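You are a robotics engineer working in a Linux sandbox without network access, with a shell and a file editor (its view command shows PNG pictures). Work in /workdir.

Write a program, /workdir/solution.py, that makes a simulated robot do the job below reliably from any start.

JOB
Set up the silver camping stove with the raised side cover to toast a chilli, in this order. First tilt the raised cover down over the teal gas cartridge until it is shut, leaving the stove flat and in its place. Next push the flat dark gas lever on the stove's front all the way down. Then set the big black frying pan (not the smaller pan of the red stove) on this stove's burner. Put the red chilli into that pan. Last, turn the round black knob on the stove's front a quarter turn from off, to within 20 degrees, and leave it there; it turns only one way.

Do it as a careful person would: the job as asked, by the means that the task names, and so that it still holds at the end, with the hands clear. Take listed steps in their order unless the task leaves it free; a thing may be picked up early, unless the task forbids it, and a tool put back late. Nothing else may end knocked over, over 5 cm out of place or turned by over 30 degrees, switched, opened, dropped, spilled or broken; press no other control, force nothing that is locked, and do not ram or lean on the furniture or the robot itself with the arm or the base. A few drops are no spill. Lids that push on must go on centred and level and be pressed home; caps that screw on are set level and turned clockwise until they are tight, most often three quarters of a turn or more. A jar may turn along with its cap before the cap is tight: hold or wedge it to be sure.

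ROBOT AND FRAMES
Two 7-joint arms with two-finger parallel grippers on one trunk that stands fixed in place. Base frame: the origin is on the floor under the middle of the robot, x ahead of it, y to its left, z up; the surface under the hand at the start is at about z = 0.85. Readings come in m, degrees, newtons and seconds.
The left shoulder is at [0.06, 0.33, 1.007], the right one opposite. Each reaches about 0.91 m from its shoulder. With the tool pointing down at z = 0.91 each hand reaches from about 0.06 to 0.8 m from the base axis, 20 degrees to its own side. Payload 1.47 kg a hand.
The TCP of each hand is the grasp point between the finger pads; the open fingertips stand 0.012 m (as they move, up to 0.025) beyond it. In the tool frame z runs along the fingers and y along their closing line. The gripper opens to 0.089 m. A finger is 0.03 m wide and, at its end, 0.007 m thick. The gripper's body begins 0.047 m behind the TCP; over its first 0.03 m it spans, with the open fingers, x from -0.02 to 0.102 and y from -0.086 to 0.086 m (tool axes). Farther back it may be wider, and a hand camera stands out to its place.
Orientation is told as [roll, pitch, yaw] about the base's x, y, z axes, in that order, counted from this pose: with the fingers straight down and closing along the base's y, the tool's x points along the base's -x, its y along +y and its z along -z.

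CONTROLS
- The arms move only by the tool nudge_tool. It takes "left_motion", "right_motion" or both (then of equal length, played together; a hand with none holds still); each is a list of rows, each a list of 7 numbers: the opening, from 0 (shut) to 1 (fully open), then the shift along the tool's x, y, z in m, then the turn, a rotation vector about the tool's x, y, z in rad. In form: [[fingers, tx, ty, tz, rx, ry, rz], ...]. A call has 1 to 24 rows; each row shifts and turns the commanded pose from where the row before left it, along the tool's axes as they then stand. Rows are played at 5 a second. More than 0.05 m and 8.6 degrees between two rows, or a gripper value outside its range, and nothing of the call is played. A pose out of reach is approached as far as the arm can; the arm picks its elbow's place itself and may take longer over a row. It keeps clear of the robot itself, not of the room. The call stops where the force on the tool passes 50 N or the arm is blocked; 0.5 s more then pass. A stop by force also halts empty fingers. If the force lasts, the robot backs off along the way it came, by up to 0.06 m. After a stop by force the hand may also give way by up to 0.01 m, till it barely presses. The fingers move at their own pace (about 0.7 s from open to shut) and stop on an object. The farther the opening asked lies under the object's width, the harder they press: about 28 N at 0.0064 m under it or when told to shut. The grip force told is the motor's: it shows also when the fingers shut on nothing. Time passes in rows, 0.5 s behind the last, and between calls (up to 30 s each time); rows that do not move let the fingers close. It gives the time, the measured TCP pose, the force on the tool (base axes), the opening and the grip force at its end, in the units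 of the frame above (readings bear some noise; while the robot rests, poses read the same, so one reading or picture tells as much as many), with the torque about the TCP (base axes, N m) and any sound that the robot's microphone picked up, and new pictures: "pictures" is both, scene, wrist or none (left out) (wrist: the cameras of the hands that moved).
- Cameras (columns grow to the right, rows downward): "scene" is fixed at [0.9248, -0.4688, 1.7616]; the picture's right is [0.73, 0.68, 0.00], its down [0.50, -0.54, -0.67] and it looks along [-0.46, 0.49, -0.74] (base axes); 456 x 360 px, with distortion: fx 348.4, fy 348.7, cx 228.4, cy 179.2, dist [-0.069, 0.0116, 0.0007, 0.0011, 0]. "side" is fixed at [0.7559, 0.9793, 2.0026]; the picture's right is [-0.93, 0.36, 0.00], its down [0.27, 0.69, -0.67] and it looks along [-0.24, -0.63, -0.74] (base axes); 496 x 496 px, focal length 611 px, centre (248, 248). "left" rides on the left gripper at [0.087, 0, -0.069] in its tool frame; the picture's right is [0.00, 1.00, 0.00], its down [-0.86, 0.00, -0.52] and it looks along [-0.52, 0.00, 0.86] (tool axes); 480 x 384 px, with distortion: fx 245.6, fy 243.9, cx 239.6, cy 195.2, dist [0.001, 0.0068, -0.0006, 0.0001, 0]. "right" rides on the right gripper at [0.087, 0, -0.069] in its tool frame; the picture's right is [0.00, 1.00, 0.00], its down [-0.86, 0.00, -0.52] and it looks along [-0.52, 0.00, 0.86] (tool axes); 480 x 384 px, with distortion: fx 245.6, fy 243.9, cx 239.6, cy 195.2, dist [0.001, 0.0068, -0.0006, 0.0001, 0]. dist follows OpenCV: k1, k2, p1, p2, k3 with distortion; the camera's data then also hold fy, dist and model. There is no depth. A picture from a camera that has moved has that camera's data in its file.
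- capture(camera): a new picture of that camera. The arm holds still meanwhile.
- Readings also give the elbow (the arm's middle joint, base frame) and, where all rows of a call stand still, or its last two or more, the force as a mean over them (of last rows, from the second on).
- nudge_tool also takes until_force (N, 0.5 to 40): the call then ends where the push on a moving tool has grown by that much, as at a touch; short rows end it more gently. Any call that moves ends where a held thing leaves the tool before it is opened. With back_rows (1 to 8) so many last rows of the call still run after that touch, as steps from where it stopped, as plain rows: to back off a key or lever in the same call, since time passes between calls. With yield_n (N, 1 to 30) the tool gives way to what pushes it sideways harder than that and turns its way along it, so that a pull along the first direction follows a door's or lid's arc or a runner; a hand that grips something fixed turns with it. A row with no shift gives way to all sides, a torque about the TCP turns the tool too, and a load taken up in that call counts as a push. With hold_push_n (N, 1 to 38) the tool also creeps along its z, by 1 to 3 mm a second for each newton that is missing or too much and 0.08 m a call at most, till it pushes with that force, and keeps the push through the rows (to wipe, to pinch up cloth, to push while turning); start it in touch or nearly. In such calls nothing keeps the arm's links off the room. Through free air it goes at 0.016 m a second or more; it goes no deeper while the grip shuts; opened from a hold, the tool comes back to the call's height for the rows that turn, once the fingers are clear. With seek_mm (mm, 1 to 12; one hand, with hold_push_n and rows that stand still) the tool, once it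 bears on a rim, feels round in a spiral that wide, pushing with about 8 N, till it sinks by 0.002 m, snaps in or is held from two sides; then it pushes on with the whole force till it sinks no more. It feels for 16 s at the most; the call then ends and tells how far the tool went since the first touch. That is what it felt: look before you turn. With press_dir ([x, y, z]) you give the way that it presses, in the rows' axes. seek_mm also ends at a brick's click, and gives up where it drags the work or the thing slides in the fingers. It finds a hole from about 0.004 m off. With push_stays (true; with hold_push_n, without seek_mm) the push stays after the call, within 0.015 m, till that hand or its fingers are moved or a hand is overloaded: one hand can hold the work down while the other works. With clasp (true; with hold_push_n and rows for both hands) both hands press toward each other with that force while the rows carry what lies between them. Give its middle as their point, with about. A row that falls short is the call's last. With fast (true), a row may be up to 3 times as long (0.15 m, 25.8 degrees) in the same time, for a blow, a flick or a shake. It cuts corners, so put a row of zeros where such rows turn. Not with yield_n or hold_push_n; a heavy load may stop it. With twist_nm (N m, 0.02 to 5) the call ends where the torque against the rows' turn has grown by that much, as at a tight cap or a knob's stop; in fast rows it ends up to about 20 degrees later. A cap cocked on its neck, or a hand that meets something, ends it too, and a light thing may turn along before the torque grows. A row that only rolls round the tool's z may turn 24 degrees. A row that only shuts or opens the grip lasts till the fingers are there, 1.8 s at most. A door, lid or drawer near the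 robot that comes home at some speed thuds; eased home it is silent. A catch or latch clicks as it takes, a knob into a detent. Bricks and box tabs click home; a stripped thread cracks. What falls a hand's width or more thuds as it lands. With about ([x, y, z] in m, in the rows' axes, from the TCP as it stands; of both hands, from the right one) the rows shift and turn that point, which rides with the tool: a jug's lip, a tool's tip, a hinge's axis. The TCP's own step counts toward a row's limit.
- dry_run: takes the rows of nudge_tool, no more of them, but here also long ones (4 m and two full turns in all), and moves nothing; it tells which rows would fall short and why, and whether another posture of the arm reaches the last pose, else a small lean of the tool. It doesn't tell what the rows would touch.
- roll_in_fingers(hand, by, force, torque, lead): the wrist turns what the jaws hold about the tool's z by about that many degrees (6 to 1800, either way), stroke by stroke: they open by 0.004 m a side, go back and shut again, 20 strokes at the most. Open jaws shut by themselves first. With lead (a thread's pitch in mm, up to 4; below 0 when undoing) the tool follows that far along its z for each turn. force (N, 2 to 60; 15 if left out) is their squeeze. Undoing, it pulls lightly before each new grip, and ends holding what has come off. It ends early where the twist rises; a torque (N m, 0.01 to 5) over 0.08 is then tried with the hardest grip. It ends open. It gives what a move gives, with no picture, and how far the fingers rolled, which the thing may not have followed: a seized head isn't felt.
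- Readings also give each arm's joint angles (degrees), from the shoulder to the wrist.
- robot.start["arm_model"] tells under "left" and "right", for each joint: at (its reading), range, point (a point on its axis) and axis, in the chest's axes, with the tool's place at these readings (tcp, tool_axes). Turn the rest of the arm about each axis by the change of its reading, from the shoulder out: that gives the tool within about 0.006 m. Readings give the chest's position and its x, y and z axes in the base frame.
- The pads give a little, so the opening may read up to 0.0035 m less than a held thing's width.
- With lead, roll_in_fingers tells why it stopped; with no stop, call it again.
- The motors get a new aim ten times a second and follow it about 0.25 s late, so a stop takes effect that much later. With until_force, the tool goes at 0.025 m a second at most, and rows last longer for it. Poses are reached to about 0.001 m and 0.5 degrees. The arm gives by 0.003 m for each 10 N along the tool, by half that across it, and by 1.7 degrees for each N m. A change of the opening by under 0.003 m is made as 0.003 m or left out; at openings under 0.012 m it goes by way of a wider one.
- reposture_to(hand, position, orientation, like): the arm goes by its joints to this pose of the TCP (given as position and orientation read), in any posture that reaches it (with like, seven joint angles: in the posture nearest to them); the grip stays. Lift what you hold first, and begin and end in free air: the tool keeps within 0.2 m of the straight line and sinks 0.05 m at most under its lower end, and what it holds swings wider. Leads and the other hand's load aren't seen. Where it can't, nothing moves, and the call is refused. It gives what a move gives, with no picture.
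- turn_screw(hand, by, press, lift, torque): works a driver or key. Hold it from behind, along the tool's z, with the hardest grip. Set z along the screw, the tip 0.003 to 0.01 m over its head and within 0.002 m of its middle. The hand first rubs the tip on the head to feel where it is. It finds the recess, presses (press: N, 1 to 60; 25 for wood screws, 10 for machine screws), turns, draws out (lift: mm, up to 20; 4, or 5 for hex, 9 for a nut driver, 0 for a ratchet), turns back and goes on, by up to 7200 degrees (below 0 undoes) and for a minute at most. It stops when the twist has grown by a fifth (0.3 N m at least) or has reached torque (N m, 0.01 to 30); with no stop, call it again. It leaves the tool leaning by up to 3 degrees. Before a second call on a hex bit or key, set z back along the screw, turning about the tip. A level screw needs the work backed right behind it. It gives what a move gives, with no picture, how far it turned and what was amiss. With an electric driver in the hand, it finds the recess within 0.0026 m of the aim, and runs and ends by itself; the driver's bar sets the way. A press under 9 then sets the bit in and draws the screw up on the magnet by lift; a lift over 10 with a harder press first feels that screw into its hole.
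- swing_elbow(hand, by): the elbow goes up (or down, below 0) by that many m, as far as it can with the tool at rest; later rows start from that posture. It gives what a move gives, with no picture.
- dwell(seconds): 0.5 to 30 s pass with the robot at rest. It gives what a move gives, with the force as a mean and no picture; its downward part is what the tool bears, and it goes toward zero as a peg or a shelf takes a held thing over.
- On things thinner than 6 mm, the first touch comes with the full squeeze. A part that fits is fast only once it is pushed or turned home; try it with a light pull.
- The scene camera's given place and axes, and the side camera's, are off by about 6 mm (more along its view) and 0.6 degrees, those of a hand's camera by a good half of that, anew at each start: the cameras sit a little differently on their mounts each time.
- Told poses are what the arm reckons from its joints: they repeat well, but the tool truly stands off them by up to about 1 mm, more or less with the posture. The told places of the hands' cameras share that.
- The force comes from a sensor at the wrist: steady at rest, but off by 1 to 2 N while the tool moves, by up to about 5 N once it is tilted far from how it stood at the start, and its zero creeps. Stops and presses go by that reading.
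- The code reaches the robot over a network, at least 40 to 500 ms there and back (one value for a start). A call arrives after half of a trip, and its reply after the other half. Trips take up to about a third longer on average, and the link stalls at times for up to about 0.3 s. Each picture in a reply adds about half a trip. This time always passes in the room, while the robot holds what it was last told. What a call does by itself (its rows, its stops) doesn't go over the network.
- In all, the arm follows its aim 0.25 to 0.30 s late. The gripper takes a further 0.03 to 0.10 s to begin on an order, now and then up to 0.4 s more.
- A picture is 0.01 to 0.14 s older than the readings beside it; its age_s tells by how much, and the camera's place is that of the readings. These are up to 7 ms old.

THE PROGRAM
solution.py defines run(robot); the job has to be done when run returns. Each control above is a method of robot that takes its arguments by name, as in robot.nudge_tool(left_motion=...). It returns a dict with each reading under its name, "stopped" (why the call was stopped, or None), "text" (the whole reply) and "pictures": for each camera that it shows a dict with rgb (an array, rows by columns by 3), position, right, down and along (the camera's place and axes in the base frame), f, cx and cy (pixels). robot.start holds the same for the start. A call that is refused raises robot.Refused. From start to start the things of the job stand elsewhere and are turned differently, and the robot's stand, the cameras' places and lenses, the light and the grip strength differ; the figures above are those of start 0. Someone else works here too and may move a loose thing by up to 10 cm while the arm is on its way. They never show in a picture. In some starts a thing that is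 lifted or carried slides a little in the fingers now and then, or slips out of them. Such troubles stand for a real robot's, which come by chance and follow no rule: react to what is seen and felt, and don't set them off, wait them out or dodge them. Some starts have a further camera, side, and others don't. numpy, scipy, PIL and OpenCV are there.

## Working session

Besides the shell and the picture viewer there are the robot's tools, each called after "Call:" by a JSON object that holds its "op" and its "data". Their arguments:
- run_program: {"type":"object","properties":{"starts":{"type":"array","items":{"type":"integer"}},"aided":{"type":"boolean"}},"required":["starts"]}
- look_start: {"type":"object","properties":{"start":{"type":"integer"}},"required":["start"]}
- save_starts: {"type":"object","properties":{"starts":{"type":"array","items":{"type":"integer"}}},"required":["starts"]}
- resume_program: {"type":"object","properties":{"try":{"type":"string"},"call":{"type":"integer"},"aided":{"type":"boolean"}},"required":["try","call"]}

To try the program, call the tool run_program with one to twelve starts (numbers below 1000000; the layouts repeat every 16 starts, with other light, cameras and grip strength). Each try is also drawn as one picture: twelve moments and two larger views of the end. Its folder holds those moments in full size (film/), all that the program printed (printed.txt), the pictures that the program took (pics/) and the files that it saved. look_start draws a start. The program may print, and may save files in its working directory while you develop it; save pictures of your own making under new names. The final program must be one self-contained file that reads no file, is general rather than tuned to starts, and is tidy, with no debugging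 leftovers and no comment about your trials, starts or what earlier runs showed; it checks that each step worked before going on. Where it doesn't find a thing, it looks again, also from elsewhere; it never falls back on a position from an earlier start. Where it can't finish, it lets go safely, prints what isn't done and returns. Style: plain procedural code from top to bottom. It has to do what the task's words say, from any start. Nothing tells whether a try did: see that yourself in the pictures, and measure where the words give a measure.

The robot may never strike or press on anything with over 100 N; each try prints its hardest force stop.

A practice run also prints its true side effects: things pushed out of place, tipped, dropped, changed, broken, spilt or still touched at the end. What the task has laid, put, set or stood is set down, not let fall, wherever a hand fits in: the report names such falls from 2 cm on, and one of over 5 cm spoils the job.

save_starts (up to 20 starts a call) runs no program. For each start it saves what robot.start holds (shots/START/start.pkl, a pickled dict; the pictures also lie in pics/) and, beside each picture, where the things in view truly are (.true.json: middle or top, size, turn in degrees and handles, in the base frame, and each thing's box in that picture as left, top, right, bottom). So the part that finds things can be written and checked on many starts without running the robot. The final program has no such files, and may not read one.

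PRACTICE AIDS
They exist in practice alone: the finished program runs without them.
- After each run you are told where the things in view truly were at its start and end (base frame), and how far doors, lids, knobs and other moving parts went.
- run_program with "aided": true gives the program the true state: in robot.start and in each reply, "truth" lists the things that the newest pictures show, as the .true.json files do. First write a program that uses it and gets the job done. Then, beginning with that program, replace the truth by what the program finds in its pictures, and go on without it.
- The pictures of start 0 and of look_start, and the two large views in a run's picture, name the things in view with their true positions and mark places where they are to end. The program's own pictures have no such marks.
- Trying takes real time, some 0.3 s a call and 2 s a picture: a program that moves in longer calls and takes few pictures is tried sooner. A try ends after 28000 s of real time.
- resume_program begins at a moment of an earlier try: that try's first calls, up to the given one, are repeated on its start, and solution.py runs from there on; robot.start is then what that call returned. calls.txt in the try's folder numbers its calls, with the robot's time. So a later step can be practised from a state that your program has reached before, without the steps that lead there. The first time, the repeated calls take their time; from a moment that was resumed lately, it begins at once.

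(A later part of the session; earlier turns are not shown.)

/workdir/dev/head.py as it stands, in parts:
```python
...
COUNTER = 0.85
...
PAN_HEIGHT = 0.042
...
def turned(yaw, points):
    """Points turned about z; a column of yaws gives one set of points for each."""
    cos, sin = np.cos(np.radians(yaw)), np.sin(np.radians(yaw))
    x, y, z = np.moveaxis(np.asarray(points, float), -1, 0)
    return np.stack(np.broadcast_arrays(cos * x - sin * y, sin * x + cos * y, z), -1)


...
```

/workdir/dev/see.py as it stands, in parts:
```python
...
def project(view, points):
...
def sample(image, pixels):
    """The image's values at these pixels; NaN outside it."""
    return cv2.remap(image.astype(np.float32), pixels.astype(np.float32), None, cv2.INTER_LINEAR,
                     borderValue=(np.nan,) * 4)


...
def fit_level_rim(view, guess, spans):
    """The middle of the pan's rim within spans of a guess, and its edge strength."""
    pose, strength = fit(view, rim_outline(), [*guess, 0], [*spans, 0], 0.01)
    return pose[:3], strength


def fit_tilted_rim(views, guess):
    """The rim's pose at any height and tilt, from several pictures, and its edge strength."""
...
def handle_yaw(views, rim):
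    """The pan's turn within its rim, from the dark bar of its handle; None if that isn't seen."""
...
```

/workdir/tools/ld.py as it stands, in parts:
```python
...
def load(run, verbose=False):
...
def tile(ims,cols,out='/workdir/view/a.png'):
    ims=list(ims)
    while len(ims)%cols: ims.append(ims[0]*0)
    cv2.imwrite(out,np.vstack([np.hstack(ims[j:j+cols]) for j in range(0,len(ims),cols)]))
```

```bash
cd /workdir && cat dev/steps.py
```

```text
# ---------------------------------------------------------------- finding

def calibrate(robot, hand, places):
    """Measures where the hand's camera truly sits, from pictures of its own fingers."""
    views, poses = [], []
    for *camera, yaw in places:
        views.append(look_from(robot, hand, np.array(camera), yaw))
        poses.append(tool_pose(hand))
        if len(views) > 1:
            offset, strength = mount_offset(views, poses)
            if strength > 0.65:
                mount_error[hand] = offset
                break
    go_home(robot, hand)


def search_stove(robot):
    for *camera, yaw in STOVE_VIEWS:
        view = look_from(robot, 'right', np.array(camera), yaw)
        stove = spot_stove(view, camera + turned(yaw, 0.25 * X))
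        if stove is not None:
            return stove
    return None


def check_stove(robot, stove, stage):
    """Looks down on the stove's front and brings its pose up to date; gives the picture, or None."""
    camera = close = [-0.165, -0.055, 1.145]
    for _ in range(5):
        view = look_from(robot, 'right', on(stove, camera), stove[3], 4)
        seen = fit_stove(view, stove, stage)
        if seen is None:
            camera = [-0.25, -0.055, 1.25] if camera == close else close
            continue
        settled = camera == close and apart(seen, stove) < 0.015
        stove[:], camera = seen, close
        if settled:
            return view
    return None


def search_pan(robot):
    """The pose of the big pan, flat on the counter or however else it lies; None if it isn't found."""
    for *camera, yaw in PAN_VIEWS:
        views = [look_from(robot, 'left', np.array(camera), yaw, 5)]
        x, y, _ = camera + turned(yaw, 0.2 * X)
        rough, strength = fit_level_rim(views[0], [x, y, COUNTER + PAN_HEIGHT + 0.04], [0.28, 0.28, 0.04])
        if strength < 0.3:
            continue
        yaw = max(-10, heading(rough - SHOULDER['left']) + 15)
        views.append(look_from(robot, 'left', rough + turned(yaw, [-0.125, 0, 0.33]), yaw, 8))
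        middle, strength = fit_level_rim(views[1], [*rough[:2], COUNTER + PAN_HEIGHT], [0.12, 0.12, 0])
        rim = (middle, np.eye(3))
        if strength < 0.75:
            rim, strength = fit_tilted_rim(views, rough)
        yaw = handle_yaw(views, rim)
        if strength > 0.55 and yaw is not None:
            return rim[0], rim[1] @ rot(Z, yaw)
    return None


def search_chilli(robot, stove):
    """The chilli's pose on the counter or in the pan; None if it isn't found."""
    floor = on(stove, PAN_FLOOR) - COUNTER * Z
    for *camera, yaw in CHILLI_VIEWS:
        view = look_from(robot, 'left', np.array(camera), yaw)
        chilli = find_chilli(view, floor, 0.09)
        if chilli is None:
            chilli = find_chilli(view, (camera + turned(yaw, 0.2 * X)) * [1, 1, 0], 0.28)
        if chilli is not None:
            return chilli
    return None


def look_at_burner(robot, stove):
    """A picture from above the burner's front, taken while the left hand is out of the way."""
    go_home(robot, 'left')
    check_stove(robot, stove, PAN_ON)
    view = look_from(robot, 'right', on(stove, [-0.165, BURNER[1], 1.22]), stove[3], 4)
    go_home(robot, 'right')
    return view


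def pan_on_burner(robot, stove):
    view = look_at_burner(robot, stove)
    goal = on(stove, BURNER + PAN_HEIGHT * Z)
    middle, strength = fit_level_rim(view, goal, [0.05, 0.05, 0])
    return strength > 0.6 and apart(middle, goal) < 0.015


def chilli_in_pan(robot, stove):
    view = look_at_burner(robot, stove)
    floor = on(stove, PAN_FLOOR) - COUNTER * Z
    chilli = find_chilli(view, floor, PAN_RADIUS)
    return chilli is not None and apart(on(chilli, -0.02 * X), floor) < 0.08


# ---------------------------------------------------------------- cover and lever

def shut_cover(robot, stove):
    """Pushes the cover over with the shut fingertips, along its arc, and feels that it lies flat."""
    for _ in range(3):
        if check_stove(robot, stove, UNTOUCHED) is None:
            return False
        axes = hand_axes(stove[3])
        arc = [tips_at(on(stove, HINGE + rot(X, angle) @ [0, 0.068, 0.029] - 0.007 * Y), axes)
               for angle in (100, 85, 70, 55, 40, 25, 12)]
        move(robot, 'right', [raised(arc[0], 0.07)], 0)
        move(robot, 'right', arc + [raised(arc[-1], -0.02)], 0, 0.02, until_force=6)
        flat = abs(tool_pose('right')[0][2] - TIP - COVER_TOP) < 0.005
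        draw_back(robot, 'right', 0.08, 0)
        view = check_stove(robot, stove, UNTOUCHED)
        if flat and view is not None and not teal_patches(view, on(stove, -0.12 * Y), 0.1):
            return True
    return False


def push_lever(robot, stove):
    """Presses the lever until it meets its stop, and checks that this is at the end of its travel."""
    for _ in range(3):
        if check_stove(robot, stove, COVER_SHUT) is None:
            return False
        bottom = tips_at(on(stove, LEVER - LEVER_TRAVEL * Z), hand_axes(stove[3]))
        move(robot, 'right', [raised(bottom, 0.13), raised(bottom, 0.085)], 0)
        move(robot, 'right', [raised(bottom, -0.01)], 0, 0.004, until_force=10)
        down = readings['stopped'] and abs(tool_pose('right')[0][2] - bottom[0][2]) < 0.003
        draw_back(robot, 'right', 0.12, 0)
        if down:
            go_home(robot, 'right')
            return True
    return False


# ---------------------------------------------------------------- pan and chilli

def fingers_apart():
    return readings['left_finger_gap'] > 0.0015


def let_go(robot, opening):
    set_fingers(robot, 'left', opening, opening, opening)
    draw_back(robot, 'left', 0.08, opening)


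def carry(robot, way, opening, force, release):
    """Carries the gripped thing along a way whose two ends lie just under where it rests.

    It is set down by touch and let go: at the far end, or where it came from if it slips or the
    way can't be followed. Tells whether it reached the far end in the fingers.
    """
    arrived = True
    for index in range(1, len(way) - 1):
        arrived = move(robot, 'left', [way[index]], opening, 0.012 if index == 1 else 0.025)
        if not arrived:
            set_fingers(robot, 'left', opening, opening, opening, opening)
            way = way[:index][::-1]
            for pose in way[:-1] if fingers_apart() else []:
                move(robot, 'left', [pose], opening, 0.025)
            break
    if fingers_apart():
        move(robot, 'left', [way[-1]], opening, 0.003, until_force=force)
    arrived = arrived and fingers_apart() and readings['left_grip_force'] > 1.5
    let_go(robot, release)
    return arrived


def rim_grasp(pan):
    """The tool pose that pinches the pan's sloping wall just left of the handle, where it hangs level.

    On the low side of a tilted pan the hand stands steeper and higher, to stay off the counter.
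    """
    middle, pan_axes = pan
    choices = [pan_axes @ rot(Z, 60) @ rot(X, -lean) @ DOWN for lean in range(30, 10, -2)]
    tcp, _ = tips_at(middle + pan_axes @ turned(150, [0.1035, 0, -0.026]), choices[0])
    axes = next((each for each in choices if abs(each[2, 1]) < 0.62), choices[-1])
    lowest = tcp[2] + TIP * axes[2, 2] - 0.015 * abs(axes[2, 0]) - 0.021 * abs(axes[2, 1])
    return raised((tcp, axes), max(0, COUNTER + 0.003 - lowest))


def move_pan(robot, pan, stove):
    """One try at carrying the pan to the burner; tells whether it was set down there."""
    grasp = rim_grasp(pan)
    if not move(robot, 'left', [raised(drawn_back(grasp, 0.09), 0.08), drawn_back(grasp, 0.09)], 0.3):
        return False
    for distance in (0.045, 0):
        goal = drawn_back(grasp, distance)
        move(robot, 'left', [goal], 0.3, 0.01, until_force=8)
        if np.linalg.norm(tool_pose('left')[0] - goal[0]) > 0.008 or not shows_pan_at(look(robot, 'left'), pan):
            draw_back(robot, 'left', 0.09 - distance, 0.3)
            return False
    set_fingers(robot, 'left', 0, 0, 0)
    if not fingers_apart():
        let_go(robot, 0.3)
        return False

    # Once it hangs, the pan's middle swings a few millimetres round the fingers.
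    middle = on(stove, BURNER + PAN_HEIGHT * Z - turned(60, 0.006 * X))
    place = rim_grasp((middle, rot(Z, stove[3])))
    way = [raised(grasp, -0.008), raised(grasp, CARRY_HEIGHT - pan[0][2]),
           raised(place, CARRY_HEIGHT - middle[2]), raised(place, -0.008)]
    return carry(robot, way, 0, 9, 0.25)


def set_pan(robot, stove):
    """Sets the pan on the burner; finds it again if it is moved, slips or ends off the middle."""
    for _ in range(5):
        pan = search_pan(robot)
        if pan is None:
            break
        if move_pan(robot, pan, stove) and pan_on_burner(robot, stove):
            return True
        go_home(robot, 'left')
    return pan_on_burner(robot, stove)


def clear_of_stove(pose, stove):
    """Whether the half-open gripper at this pose stays off the stove and the wall and handle of the pan on it."""
    corners = np.array([[0.016, 0.028, TIP], [-0.016, 0.028, TIP], [0.02, 0.075, -0.047], [-0.02, 0.075, -0.047],
                        [0.02, 0.055, -0.02], [-0.02, 0.055, -0.02], [0.102, 0.05, -0.047], [0.102, 0, -0.047],
                        [-0.045, 0.04, -0.08], [-0.045, 0, -0.08]])
    points = pose[0] + np.vstack([corners, corners * [1, -1, 1]]) @ pose[1].T
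    x, y, z = turned(-stove[3], points - stove[:3]).T
    radius = np.hypot(x, y - BURNER[1])
    body = (abs(x) < 0.142) & (abs(y) < 0.172) & (z < 0.917)
    wall = (radius < PAN_RADIUS + 0.008) & (z < BURNER[2] + np.interp(radius, [0.08, 0.11], [-0.01, 0.052]))
    handle = (x > -0.31) & (x < -0.11) & (abs(y - BURNER[1]) < 0.04) & (z < 1.01)
    return not (body | wall | handle).any()


def chilli_grasp(robot, chilli, stove):
    """The most upright grasp across the chilli that is in reach and clear of the stove, or None.

    Gives the poses that lead to it, the grasp, and the hand's yaw from the arm's own heading.
    """
    shoulder = SHOULDER['left']
    outward = heading(chilli[:3] - shoulder)
    above = shoulder + turned(outward, [min(0.55, apart(chilli, shoulder)), 0, 1.08])
    tcp, axes = tool_pose('left')
    wound = (heading(-axes[:, 0]) - heading(tcp - shoulder) + 45) % 360 - 45

    # The wrist turns from -10 to 350 degrees; the camera should rather not face the things at the back.
    twist = (chilli[3] - outward + 10) % 180 - 10
    twists = (twist, twist + 180) if twist < 125 else (twist + 180, twist)
    for lean, toward, twist in itertools.product(range(0, 37, 3), (outward, stove[3] - 90), twists):
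        grasp = tips_at(on(chilli, COUNTER * Z), hand_axes(outward + twist, lean, toward))
        hover = drawn_back(grasp, 0.075)
        line = [*np.linspace(above, hover[0], 6), *np.linspace(hover[0], grasp[0], 4)]
        if not all(clear_of_stove((point, grasp[1]), stove) for point in line):
            continue
        way = [(above, hand_axes(outward + angle)) for angle in np.linspace(wound, twist, 4)[1:]] + [hover]
        farther = [(point + turned(outward, 0.012 * X), axes) for point, axes in (hover, grasp)]
        if in_reach(robot, 'left', way[:-1] + farther):
            return way, grasp, twist
    return None


def grip_gently(robot):
    """Narrows the fingers step by step until they keep pressing with a few newtons; gives that opening, or None.

    Each step goes by way of a wider opening, as the gripper makes no small changes.
    """
    gap = 0.021
    while gap > 0.007:
        opening = gap / FULL_GAP
        set_fingers(robot, 'left', opening + 0.05, opening, opening)
        if readings['left_grip_force'] > 4.5:
            set_fingers(robot, 'left', opening, opening, opening)
            if readings['left_grip_force'] > 4:
                return opening
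        gap -= 0.0014 if readings['left_grip_force'] < 1.5 else 0.0007
    return None


def way_into_pan(robot, chilli, grasp, twist, stove):
    """The poses that take the held chilli over the pan's rim and down to the middle of its floor."""
    shoulder = SHOULDER['left']
    floor = on(stove, PAN_FLOOR)
    outward = heading(floor - shoulder)
    swing = rot(Z, 20)
    held_lean = np.degrees(np.arccos(min(1.0, -grasp[1][2, 2])))
    for lean in np.arange(min(held_lean, 9), 20, 3):
        axes = hand_axes(outward + twist, lean, outward)
        to_stem = axes @ grasp[1].T @ turned(chilli[3], X)
        place = tips_at(floor + 0.02 * to_stem * [1, 1, 0], axes)
        over = raised(place, 0.06 + max(0, 0.085 * to_stem[2]))
        beside = (shoulder + swing @ (over[0] - shoulder), swing @ axes)
        if in_reach(robot, 'left', [beside, (over[0] + turned(outward, 0.01 * X), axes)]):
            break
    over_rim = [] if chilli[2] > 0 else [beside, over]
    return over_rim + [raised(place, 0.02), raised(place, -0.004)]


def move_chilli(robot, chilli, stove):
    """One try at carrying the chilli into the pan; tells whether it was laid down there."""
    choice = chilli_grasp(robot, chilli, stove)
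    if choice is None:
        return False
    way, grasp, twist = choice
    if not move(robot, 'left', way, 0.4):
        return False

    # Two closer looks correct the aim, or show that the chilli has gone.
    for distance in (0.035, 0.015):
        seen = find_chilli(look(robot, 'left'), chilli, 0.03, needs_cap=False)
        if seen is None or apart(seen, chilli) > 0.02 or np.cos(np.radians(seen[3] - chilli[3])) < 0.93:
            return False
        if distance > 0.02:
            chilli = seen
        else:
            across = turned(chilli[3], Y)
            chilli[:3] += across * (across @ (seen[:3] - chilli[:3]))
        grasp = tips_at(on(chilli, COUNTER * Z), grasp[1])
        if not move(robot, 'left', [drawn_back(grasp, distance)], 0.4, 0.01, until_force=5):
            draw_back(robot, 'left', 0.06, 0.4)
            return False

    move(robot, 'left', [raised(grasp, -0.005)], 0.4, 0.002, until_force=4)
    grasp = raised(tool_pose('left'), 0.002)
    move(robot, 'left', [grasp], 0.4)
    opening = grip_gently(robot)
    if opening is None:
        let_go(robot, 0.4)
        return False
    way = [raised(grasp, -0.004), drawn_back(grasp, 0.04)] + way_into_pan(robot, chilli, grasp, twist, stove)
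    return carry(robot, way, opening, 3.5, 0.4)


def put_chilli(robot, stove):
    """Lays the chilli in the pan; finds it again if it is moved or slips out of the fingers."""
    for _ in range(7):
        chilli = search_chilli(robot, stove)
        if chilli is None:
            break
        if move_chilli(robot, chilli, stove) and chilli_in_pan(robot, stove):
            return True
        go_home(robot, 'left')
    return chilli_in_pan(robot, stove)


# ---------------------------------------------------------------- knob

def turn_knob(robot, stove):
    """Tips the knob's blade over with the shut fingertips, then presses it level: a quarter turn."""
    for pushes_left in (3, 2, 1, 0):
        if check_stove(robot, stove, PAN_ON) is None:
            return False
        angle = knob_angle(look_from(robot, 'right', on(stove, KNOB + [-0.11, 0, 0.14]), stove[3]), stove)
        if angle is not None and angle >= 80:
            return angle <= 110
        if not pushes_left:
            return angle is not None and angle >= 72
        above, beside, tipped, level = (
            tips_at(on(stove, KNOB + [-0.002, y, z]), hand_axes(stove[3]))
            for y, z in ((-0.021, 0.05), (-0.021, 0.009), (0.003, 0.009), (0.003, 0.0)))
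        move(robot, 'right', [above], 0, 0.01)
        if move(robot, 'right', [beside, tipped], 0, 0.004, until_force=8):
            move(robot, 'right', [level], 0, 0.001, until_force=7)
        draw_back(robot, 'right', 0.13, 0)
    return False


# ---------------------------------------------------------------- the job

def run(robot):
    steps = [(shut_cover, 'shut the cover'),
             (push_lever, 'push the gas lever down'),
             (set_pan, 'set the pan on the burner'),
             (put_chilli, 'put the chilli into the pan'),
             (turn_knob, 'turn the knob a quarter turn')]
    readings.update(robot.start)
    go_home(robot, 'left')
    go_home(robot, 'right')
    calibrate(robot, 'left', PAN_VIEWS)
    calibrate(robot, 'right', STOVE_VIEWS)

    stove = search_stove(robot)
    while stove is not None and steps and steps[0][0](robot, stove):
        steps.pop(0)

    go_home(robot, 'left')
    go_home(robot, 'right')
    print('Not done: %s.' % '; '.join(words for _, words in steps) if steps else 'All five steps are done.')
```

```bash
cd /workdir && cat dev/head.py dev/see.py dev/steps.py > solution.py && cat dev/tail.py dev/drop.py dev/fr.py dev/pantest.py; ls runs/018_start5; cat runs/018_start5/printed.txt; tail -80 runs/018_start5/log.txt; cat tools/sh.py tools/ld.py
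```

```text
# ---- development only
import pickle, sys
np.set_printoptions(precision=4, suppress=True)
TRUTH = {}; SHOTS = []; LOG = open('log.txt', 'w')
def caller(n=3):
    f = sys._getframe(2); names = []
    while f and len(names) < n and f.f_code.co_name != 'run':
        names.append(f.f_code.co_name); f = f.f_back
    return '/'.join(names[::-1])
def look(robot, hand):
    r = robot.capture(camera=hand); t = r.get('truth') or []
    TRUTH.update({x['name']: x for x in (t.get('things', t) if isinstance(t, dict) else t)})
    raw = dict(r['pictures'][hand]); view = dict(raw)
    view['position'] = view['position'] + tool_pose(hand)[1] @ mount_error[hand]
    SHOTS.append(1); tag = caller(2).replace('/look_from', '')
    print('  shot', len(SHOTS), tag, file=LOG, flush=True)
    pickle.dump(dict(tag=tag, cam=hand, pic=raw, truth=dict(TRUTH), pose=tool_pose(hand), gap=readings[hand + '_finger_gap'], mount=mount_error[hand]), open('shot%02d.pkl' % len(SHOTS), 'wb'))
    return view
_play = play
def play(robot, hand, rows, **options):
    ok = _play(robot, hand, rows, **options); r = readings
    print(caller(3), r['t'], r[hand + '_position'], r[hand + '_orientation'], 'F', r[hand + '_force'], 'gap', r[hand + '_finger_gap'], r[hand + '_grip_force'], 'q7', r[hand + '_joint angles'][6], 'STOP ' + str(r['stopped'])[:70] if r['stopped'] else '', [l for l in r['text'].split('\n') if 'heard' in l] or '', file=LOG, flush=True)
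    return ok
def logged(f):
    def g(*a, **k):
        r = f(*a, **k); print('  =', f.__name__, ' '.join(str(r).split()), file=LOG, flush=True); return r
    return g
for _n in ('mount_offset', 'spot_stove', 'fit_stove', 'fit_level_rim', 'fit_tilted_rim', 'shows_pan_at', 'handle_yaw', 'find_chilli', 'knob_angle', 'grip_gently'):
    globals()[_n] = logged(globals()[_n])
_fit = fit
def fit(view, outline, guess, spans, step):
    r = _fit(view, outline, guess, spans, step)
    if sys._getframe(1).f_code.co_name in ('fit_stove', 'spot_stove'): print('  strength', round(float(r[1]), 2), file=LOG, flush=True)
    return r
# ---- development only: injected drop
_carry = carry; DROPPED = []
def carry(robot, way, opening, force, release):
    is_pan = opening == 0
    if DROPPED or is_pan != (DROP == 'pan'):
        return _carry(robot, way, opening, force, release)
    DROPPED.append(1)
    f = FRACTION
    leg = 1 + int(f); f = f % 1
    for i in range(1, leg + 1): move(robot, 'left', [way[i]], opening, 0.012 if i == 1 else 0.025)
    rows = rows_through('left', [way[leg + 1]], opening, 0.025, 8)
    k = int(f * len(rows))
    for r in rows[k:k + 3]: r[0] = opening + 0.14
    play(robot, 'left', rows[:k + 3])
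    print('DROP at', FRACTION, tool_pose('left')[0])
    set_fingers(robot, 'left', opening, opening, opening)
    if not is_pan:
        for pose in way[1:leg + 1][::-1]: move(robot, 'left', [pose], opening, 0.025)
        move(robot, 'left', [way[0]], opening, 0.003, until_force=force)
    let_go(robot, release)
    return False
FRACTIONS = {3596: 0.2, 3571: 0.35, 3716: 0.45, 3718: 0.55, 3585: 0.68, 3765: 0.82}
DROP = 'pan'
_run = run
def put_chilli(robot, stove): return False
def run(robot):
    global FRACTION
    key = int(round(robot.start['left_position'][0] * 1e4))
    FRACTION = FRACTIONS.get(key, 0.5)
    _run(robot)
calls.txt
film
film.png
log.txt
pics
printed.txt
shot01.pkl
shot02.pkl
shot03.pkl
shot04.pkl
shot05.pkl
shot06.pkl
shot07.pkl
shot08.pkl
shot09.pkl
shot10.pkl
shot11.pkl
shot12.pkl
shot13.pkl
shot14.pkl
shot15.pkl
shot16.pkl
shot17.pkl
shot18.pkl
shot19.pkl
shot20.pkl
shot21.pkl
solution.py
DROP at 0.55 [0.5133 0.0661 1.0121]
Not done: set the pan on the burner; put the chilli into the pan; turn the knob a quarter turn.
  strength 0.75
  strength 0.52
  = spot_stove [ 0.6141 -0.0924 0. -1.8393]
check_stove/look_from/move 28.5 [0.5296, -0.1454, 1.0708] [0.2, 3.9, -2.0] F [0.2, 0.1, 0.8] gap 0.0887 0.1 q7 -158.4  
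  shot 6 check_stove
  strength 0.62
  = fit_stove [ 0.6141 -0.0928 0. -0.0393]
shut_cover/move 30.7 [0.614, -0.3068, 1.0663] [-0.2, 0.1, -0.1] F [0.1, -0.2, 0.2] gap 0.0 19.5 q7 -175.4  
shut_cover/move 39.7 [0.6141, -0.2043, 0.9666] [-0.2, 0.0, 0.0] F [0.3, -0.1, 0.7] gap 0.0 22.1 q7 -163.6 STOP stopped in row 12 (right hand): the force on the tool changed by as mu ['heard: thud']
shut_cover/draw_back/move 41.6 [0.6135, -0.2048, 1.0459] [-0.2, 0.1, 0.0] F [0.2, 0.0, 0.0] gap 0.0 19.1 q7 -164.0  
check_stove/look_from/move 43.1 [0.5302, -0.1483, 1.0695] [0.0, 3.5, -0.1] F [0.1, 0.0, 0.1] gap 0.0887 0.1 q7 -157.5  
  shot 7 check_stove
  strength 0.64
  = fit_stove [ 0.6141 -0.0932 0. -0.0393]
check_stove/look_from/move 44.6 [0.5321, -0.1482, 1.0712] [0.0, 4.1, -0.1] F [0.2, 0.0, 0.3] gap 0.0887 0.1 q7 -157.5  
  shot 8 check_stove
  strength 0.64
  = fit_stove [ 0.6145 -0.0932 0. -0.0393]
push_lever/move 46.8 [0.4558, -0.145, 0.9888] [0.2, 0.2, 0.4] F [0.3, 0.2, 0.7] gap 0.0 19.3 q7 -157.8  
push_lever/move 52.3 [0.4564, -0.1463, 0.9042] [0.3, -0.3, -0.3] F [-0.1, 0.0, 1.5] gap 0.0 22.1 q7 -155.7 STOP stopped in row 24 (right hand): the force on the tool changed by as mu 
push_lever/draw_back/move 54.6 [0.4555, -0.1465, 1.024] [-0.2, -0.1, -0.3] F [0.3, 0.1, 0.1] gap 0.0 20.2 q7 -157.0  
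push_lever/go_home/move 56.0 [0.4559, -0.1476, 1.1297] [-0.2, -0.2, -0.3] F [0.2, 0.3, 0.2] gap 0.0 20.0 q7 -156.8  
push_lever/go_home/move 58.6 [0.3601, -0.3297, 1.2] [0.2, 0.2, -24.9] F [0.3, 0.4, 0.6] gap 0.0884 1.0 q7 -146.8  
search_pan/look_from/move 60.0 [0.4598, 0.2472, 1.2244] [0.2, 5.0, 4.9] F [-0.2, -0.3, -0.2] gap 0.0887 0.0 q7 -163.7  
  shot 9 search_pan
  = fit_level_rim (array([0.618 , 0.2493, 0.8889]), np.float32(0.8793896))
search_pan/look_from/move 62.9 [0.5704, 0.2434, 1.1386] [-0.1, 7.6, 6.9] F [-0.1, -0.4, 0.2] gap 0.0887 0.0 q7 -166.0  
  shot 10 search_pan
  = fit_level_rim (array([0.6167, 0.249 , 0.892 ]), np.float32(0.8997225))
  = handle_yaw -1.0
set_pan/move_pan/move 66.1 [0.4781, 0.3315, 0.9642] [-29.6, 0.5, 58.9] F [0.1, -0.2, 0.3] gap 0.0265 0.1 q7 -141.9  
set_pan/move_pan/move 68.7 [0.4986, 0.3203, 0.9271] [-30.2, -0.2, 59.0] F [0.3, 0.0, 0.4] gap 0.0265 0.1 q7 -147.5  
  shot 11 set_pan/move_pan
  = shows_pan_at True
set_pan/move_pan/move 71.5 [0.5176, 0.3089, 0.8866] [-30.2, -0.2, 59.0] F [0.2, -0.4, 0.6] gap 0.0265 0.0 q7 -159.2  
  shot 12 set_pan/move_pan
  = shows_pan_at True
set_pan/move_pan/set_fingers 73.3 [0.5181, 0.3079, 0.8883] [-30.2, -0.3, 58.9] F [1.6, -2.0, 3.3] gap 0.0036 26.4 q7 -158.9  
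move_pan/carry/move 76.2 [0.517, 0.31, 1.0108] [-29.7, 0.4, 59.1] F [0.3, -0.2, -5.3] gap 0.0036 26.2 q7 -134.7  
set_pan/move_pan/carry 79.1 [0.5133, 0.0661, 1.0121] [-29.9, 0.0, 59.7] F [0.4, -0.4, -0.1] gap 0.0121 0.1 q7 -93.0  
move_pan/carry/set_fingers 80.7 [0.5133, 0.0665, 1.0118] [-29.9, 0.1, 59.7] F [0.2, -0.4, 0.1] gap 0.0 23.2 q7 -93.1  
carry/let_go/set_fingers 82.2 [0.5133, 0.0665, 1.0118] [-29.9, 0.0, 59.7] F [0.7, -0.5, -0.1] gap 0.022 0.1 q7 -93.1  
let_go/draw_back/move 84.1 [0.4786, 0.0869, 1.0814] [-30.0, 0.1, 59.8] F [0.2, -0.4, 0.2] gap 0.022 0.1 q7 -94.6  
set_pan/go_home/move 85.2 [0.4787, 0.0866, 1.129] [-29.9, 0.0, 59.7] F [0.3, -0.4, 0.1] gap 0.022 0.1 q7 -94.2  
set_pan/go_home/move 88.8 [0.4203, 0.2694, 1.2204] [0.3, 0.3, 14.7] F [0.0, -0.6, 0.2] gap 0.0887 0.1 q7 -153.6  
search_pan/look_from/move 90.3 [0.4602, 0.2476, 1.2234] [0.2, 5.1, 5.3] F [0.1, 0.1, 0.2] gap 0.0887 0.2 q7 -163.3  
  shot 13 search_pan
  = fit_level_rim (array([0.6271, 0.1943, 0.8879]), np.float32(0.87718266))
search_pan/look_from/move 93.9 [0.5791, 0.1926, 1.1406] [-0.3, 7.7, 1.4] F [0.2, 0.0, -0.4] gap 0.0887 0.1 q7 -166.0  
  shot 14 search_pan
  = fit_level_rim (array([0.6261, 0.1956, 0.892 ]), np.float32(0.9076326))
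  = handle_yaw None
search_pan/look_from/move 96.6 [0.4204, -0.0002, 1.2229] [0.2, 5.0, -0.1] F [-0.4, 0.1, -0.4] gap 0.0887 0.1 q7 -137.4  
  shot 15 search_pan
  = fit_level_rim (array([0.6038, 0.1828, 0.9086]), np.float32(0.44166735))
search_pan/look_from/move 99.9 [0.5546, 0.1831, 1.1571] [0.1, 8.0, -0.1] F [0.0, -0.4, -0.2] gap 0.0887 0.0 q7 -165.9  
  shot 16 search_pan
  = fit_level_rim (array([0.6263, 0.1956, 0.892 ]), np.float32(0.8868702))
  = handle_yaw None
search_pan/look_from/move 103.8 [0.4007, 0.4604, 1.2022] [0.0, 5.1, 30.1] F [0.2, -0.4, 0.0] gap 0.0887 0.2 q7 -166.4  
  shot 17 search_pan
  = fit_level_rim (array([0.5679, 0.2172, 0.9451]), np.float32(0.25107375))
search_pan/look_from/move 107.1 [0.2993, 0.2565, 1.2242] [0.1, 5.0, 4.8] F [0.2, -0.6, 0.1] gap 0.0887 0.0 q7 -157.8  
  shot 18 search_pan
  = fit_level_rim (array([0.5736, 0.2021, 0.9254]), np.float32(0.45384628))
search_pan/look_from/move 110.3 [0.5259, 0.2018, 1.1747] [-0.2, 7.9, 1.2] F [0.6, -0.7, -0.4] gap 0.0887 0.0 q7 -164.8  
  shot 19 search_pan
  = fit_level_rim (array([0.6264, 0.1952, 0.892 ]), np.float32(0.892052))
  = handle_yaw None
look_at_burner/go_home/move 113.1 [0.4196, 0.2696, 1.2205] [-0.4, -0.2, 15.0] F [0.1, -0.6, -0.5] gap 0.0887 0.1 q7 -154.0  
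check_stove/look_from/move 116.4 [0.5317, -0.1488, 1.0706] [-0.3, 3.9, 0.0] F [0.2, 0.3, 0.5] gap 0.0887 0.0 q7 -160.7  
  shot 20 check_stove
  strength 0.62
  = fit_stove [ 0.6145 -0.0932 0. -0.1893]
look_at_burner/look_from/move 119.1 [0.5312, -0.0579, 1.1453] [0.2, 4.2, -0.1] F [0.0, 0.2, 0.6] gap 0.0887 0.1 q7 -151.8  
  shot 21 look_at_burner
look_at_burner/go_home/move 122.3 [0.3607, -0.3292, 1.2004] [0.1, 0.0, -25.4] F [-0.1, 0.5, 0.5] gap 0.0887 0.0 q7 -146.3  
  = fit_level_rim (array([ 0.6634, -0.0932, 0.973 ]), np.float32(0.066776626))
go_home/move 124.4 [0.4191, 0.2702, 1.2207] [0.2, 0.2, 15.1] F [0.0, -0.2, 0.4] gap 0.0887 0.0 q7 -153.9  
go_home/move 127.1 [0.3598, -0.3292, 1.1994] [0.0, 0.0, -24.9] F [-0.1, 0.4, 0.5] gap 0.0887 0.1 q7 -146.7  
import pickle, sys, glob, numpy as np, cv2
fs=sorted(glob.glob(sys.argv[1]+'/shot*.pkl')); cols=int(sys.argv[2]); k=float(sys.argv[3])
ids=list(map(int,sys.argv[4:])) or range(1,len(fs)+1); ims=[]
for i in ids:
    s=pickle.load(open(sys.argv[1]+'/shot%02d.pkl'%i,'rb'))
    im=cv2.resize(s['pic']['rgb'][:,:,::-1],None,fx=k,fy=k,interpolation=cv2.INTER_AREA if k<1 else cv2.INTER_CUBIC); cv2.putText(im,f"{i} {s['tag'][-34:]}",(5,18),0,0.55,(0,255,255),2); ims.append(im)
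while len(ims)%cols: ims.append(ims[0]*0)
cv2.imwrite('/workdir/view/a.png',np.vstack([np.hstack(ims[j:j+cols]) for j in range(0,len(ims),cols)]))
import pickle, glob, sys
exec(open('/workdir/dev/head.py').read()); exec(open('/workdir/dev/see.py').read())
np.set_printoptions(precision=4, suppress=True, linewidth=200)
def t_stove(s):
    t=s['truth']['silver stove']; return np.array([*t['centre'][:2],0,t['yaw']%360-180])
def t_pan(s):
    t=s['truth']['frying pan']; yaw=t['yaw']%360-180
    return np.array([*(np.array(t['centre'])+turned(yaw,[0.0855,0,0]))[:2],t['foot_top_z'][0]-0.85,yaw])
def t_chilli(s):
    t=s['truth']['chilli']; return np.array([*t['centre'][:2],t['centre'][2]-0.85,t['yaw']])
def load(run, verbose=False):
    S=[pickle.load(open(f,'rb')) for f in sorted(glob.glob(run+'/shot*.pkl'))]
    if not any(np.any(s['mount']) for s in S):
        try: M=pickle.load(open(run+'/mount.pkl','rb'))
        except Exception:
            M={}
            for h in('left','right'):
                c=[s for s in S if s['cam']==h and s['tag'].startswith(('home','survey'))]
                M[h],st=mount_offset([s['pic'] for s in c],[s['pose'] for s in c]); print(run,h,M[h]*1000,st)
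            pickle.dump(M,open(run+'/mount.pkl','wb'))
        for s in S: s['mount']=M[s['cam']]
    for i,s in enumerate(S):
        s['view']=dict(s['pic'],position=s['pic']['position']+s['pose'][1]@s['mount']); s['id']=run.split('/')[-1]+':%d'%(i+1)
    return S
def draw(view,pts,box=None,k=2,gam=0.6):
    x0,y0,w,h=box or (0,0,480,384)
    im=cv2.resize((255*(view['rgb'][y0:y0+h,x0:x0+w,::-1]/255)**gam).astype(np.uint8),None,fx=k,fy=k,interpolation=cv2.INTER_CUBIC)
    for u in (project(view,np.asarray(pts)) if len(pts) else []): cv2.circle(im,(int((u[0]-x0+.5)*k),int((u[1]-y0+.5)*k)),1,(0,255,0),-1)
    return im
def tile(ims,cols,out='/workdir/view/a.png'):
    ims=list(ims)
    while len(ims)%cols: ims.append(ims[0]*0)
    cv2.imwrite(out,np.vstack([np.hstack(ims[j:j+cols]) for j in range(0,len(ims),cols)]))
```

```bash
cd /workdir && python3 tools/sh.py runs/018_start5 2 1 13 14 16 19
```

```text
(no output)
```

View /workdir/view/a.png

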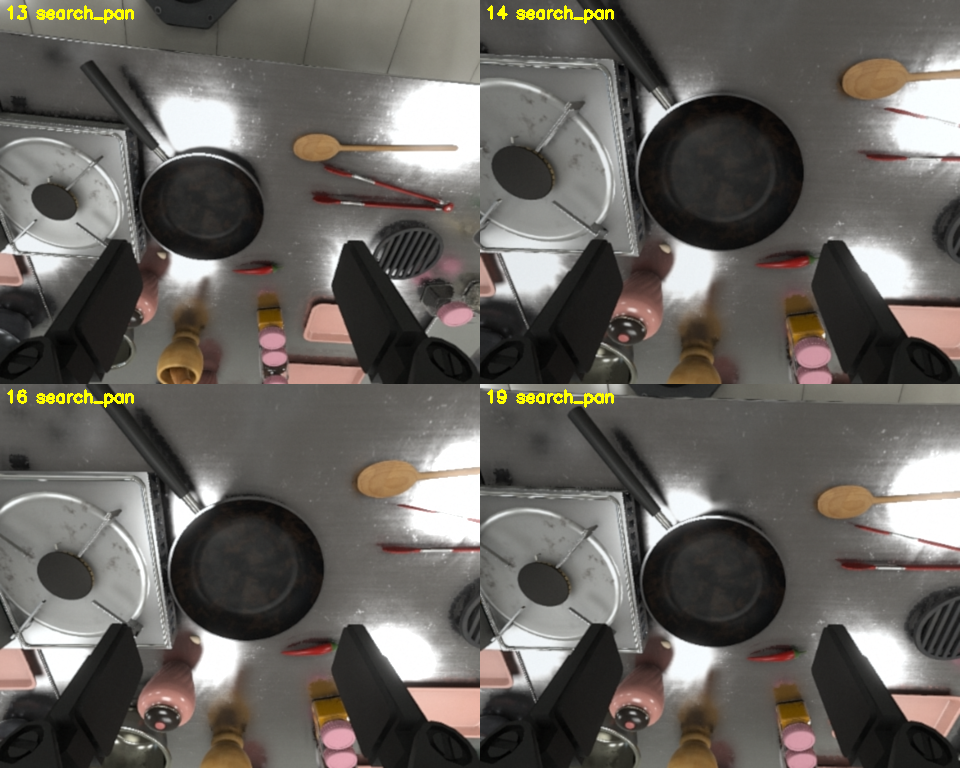

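```bash
cd /workdir && cat > dev/h1.py <<'EOF'
import sys, re, pickle, glob
sys.path.insert(0,'tools')
exec(open('tools/ld.py').read())
data=[]
for run in sorted(glob.glob('runs/01[2-8]_*')):
    fs=sorted(glob.glob(run+'/shot*.pkl'))
    S=[]
    for f in fs:
        s=pickle.load(open(f,'rb'))
        s['view']=dict(s['pic'],position=s['pic']['position']+s['pose'][1]@s['mount']); s['id']=run[5:]+':'+f[-6:-4]
        S.append(s)
    for a,b in zip(S,S[1:]):
        if 'search_pan' in a['tag'] and 'search_pan' in b['tag'] and a['view']['position'][2]>1.27 and b['view']['position'][2]<1.27:
            views=[a['view'],b['view']]
            c=a['view']['position']
            rough,st=fit_level_rim(views[0],[c[0]+0.2,c[1],COUNTER+PAN_HEIGHT+0.04],[0.28,0.28,0.04])
            mid,st=fit_level_rim(views[1],[*rough[:2],COUNTER+PAN_HEIGHT],[0.12,0.12,0])
            rim=(mid,np.eye(3))
            if st<0.75: rim,st=fit_tilted_rim(views,rough)
            y=handle_yaw(views,rim)
            t=b['truth'].get('frying pan')
            print(b['id'],rim[0],round(float(st),2),'tilt',round(np.degrees(np.arccos(min(1,rim[1][2,2])))),y, None if t is None else round(t['yaw']%360-180,1),flush=True)
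            data.append(dict(id=b['id'],views=views,rim=rim,yaw=y,truth=None if t is None else t['yaw']%360-180))
pickle.dump(data,open('dev/handles.pkl','wb'))
EOF
time python3 dev/h1.py
```

```text
014_start0:10 [0.6182 0.2013 0.892 ] 0.91 tilt 0 0.0 None
014_start3:10 [0.5186 0.2018 0.892 ] 0.93 tilt 0 -1.0 None
015_start17:10 [0.5673 0.2477 0.892 ] 0.91 tilt 0 0.0 None
015_start18:10 [0.568  0.2989 0.892 ] 0.89 tilt 0 0.0 None
015_start20:10 [0.5686 0.2513 0.892 ] 0.91 tilt 0 -1.0 None
015_start21:10 [0.62   0.2502 0.892 ] 0.88 tilt 0 0.0 None
015_start22:10 [0.5704 0.2507 0.892 ] 0.91 tilt 0 0.0 None
015_start23:10 [0.5195 0.2489 0.892 ] 0.9 tilt 0 0.0 None
015_start24:10 [0.5689 0.2506 0.892 ] 0.92 tilt 0 0.0 None
015_start25:10 [0.6198 0.2498 0.892 ] 0.88 tilt 0 0.0 None
016_start19:10 [0.5181 0.2004 0.892 ] 0.89 tilt 0 0.0 None
016_start23:10 [0.5194 0.2485 0.892 ] 0.9 tilt 0 0.0 None
016_start26:10 [0.6196 0.2504 0.892 ] 0.88 tilt 0 0.0 None
016_start27:10 [0.6672 0.2494 0.892 ] 0.91 tilt 0 0.0 None
016_start28:10 [0.5689 0.2018 0.892 ] 0.92 tilt 0 0.0 None
016_start29:10 [0.5181 0.2481 0.892 ] 0.92 tilt 0 0.0 None
016_start30:10 [0.6195 0.2017 0.892 ] 0.92 tilt 0 0.0 None
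016_start30:16 [0.63   0.2041 0.892 ] 0.92 tilt 0 -1.0 None
016_start31:10 [0.5207 0.25   0.892 ] 0.91 tilt 0 0.0 None
017_start1:10 [0.5671 0.2492 0.892 ] 0.9 tilt 0 0.0 0.0
017_start1:16 [0.5577 0.2108 0.892 ] 0.9 tilt 0 4.0 4.0
017_start12:10 [0.569  0.2023 0.892 ] 0.89 tilt 0 0.0 0.0
017_start2:10 [0.5694 0.3009 0.892 ] 0.9 tilt 0 0.0 0.0
017_start2:16 [0.5417 0.2644 0.892 ] 0.91 tilt 0 23.0 23.0
017_start4:10 [0.5673 0.2498 0.892 ] 0.92 tilt 0 0.0 0.0
017_start4:17 [0.5553 0.1497 0.9187] 0.59 tilt 19 24.0 23.0
017_start5:10 [0.6166 0.2492 0.892 ] 0.9 tilt 0 -1.0 0.0
017_start5:17 [0.8784 0.8054 0.3833] 0.15 tilt 102 -37.0 23.0
017_start7:10 [0.5187 0.249  0.892 ] 0.93 tilt 0 0.0 0.0
017_start7:17 [0.4945 0.1559 0.9167] 0.45 tilt 19 None -33.0
018_start12:10 [0.5693 0.2016 0.892 ] 0.89 tilt 0 0.0 0.0
018_start4:10 [0.5674 0.2506 0.892 ] 0.92 tilt 0 0.0 0.0
018_start4:14 [0.558  0.1975 0.892 ] 0.92 tilt 0 18.0 22.0
018_start5:10 [0.6167 0.2492 0.892 ] 0.9 tilt 0 -1.0 0.0
018_start5:14 [0.6262 0.1957 0.892 ] 0.91 tilt 0 None 35.0
018_start5:16 [0.6262 0.1956 0.892 ] 0.89 tilt 0 None 35.0
018_start5:19 [0.6263 0.1951 0.892 ] 0.89 tilt 0 None 35.0
018_start7:10 [0.5187 0.2503 0.892 ] 0.93 tilt 0 0.0 0.0
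018_start7:14 [0.4936 0.1646 0.9207] 0.91 tilt 23 -31.0 -28.0
real	0m43.179s
user	0m32.225s
sys	0m8.860s
```

```bash
cd /workdir && cat > dev/h2.py <<'EOF'
import sys, pickle
exec(open('tools/ld.py').read())
data=pickle.load(open('dev/handles.pkl','rb'))
ims=[]
for d in data:
    if d['id'] not in ('014_start0:10','017_start1:16','017_start2:16','017_start4:17','018_start4:14','018_start5:14','018_start5:19','018_start7:14','016_start30:16'): continue
    yaw=d['truth'] if d['truth'] is not None else d['yaw']
    for v in d['views']:
        xs=np.arange(-0.32,-0.09,0.001); ys=np.arange(-0.045,0.045,0.001)
        x,y=np.meshgrid(xs,ys)
        z=np.interp(x,[-0.235,-0.155],[0.002,-0.006])
        P=d['rim'][0]+turned(yaw,np.stack([x,y,z],-1))@d['rim'][1].T
        im=np.nan_to_num(sample(v['rgb'],project(v,P)))
        im=(255*(im/255)**0.6).astype(np.uint8)[:,:,::-1]
        im=cv2.resize(im,None,fx=2,fy=2,interpolation=cv2.INTER_CUBIC).copy()
        cv2.putText(im,d['id'],(5,15),0,0.5,(0,255,255),1)
        for o in(-0.0115,0.0115): cv2.line(im,(0,int((o+0.045)*2000)),(12,int((o+0.045)*2000)),(0,255,0))
        ims.append(im)
tile(ims,4)
EOF
python3 dev/h2.py
```

```text
(no output)
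```

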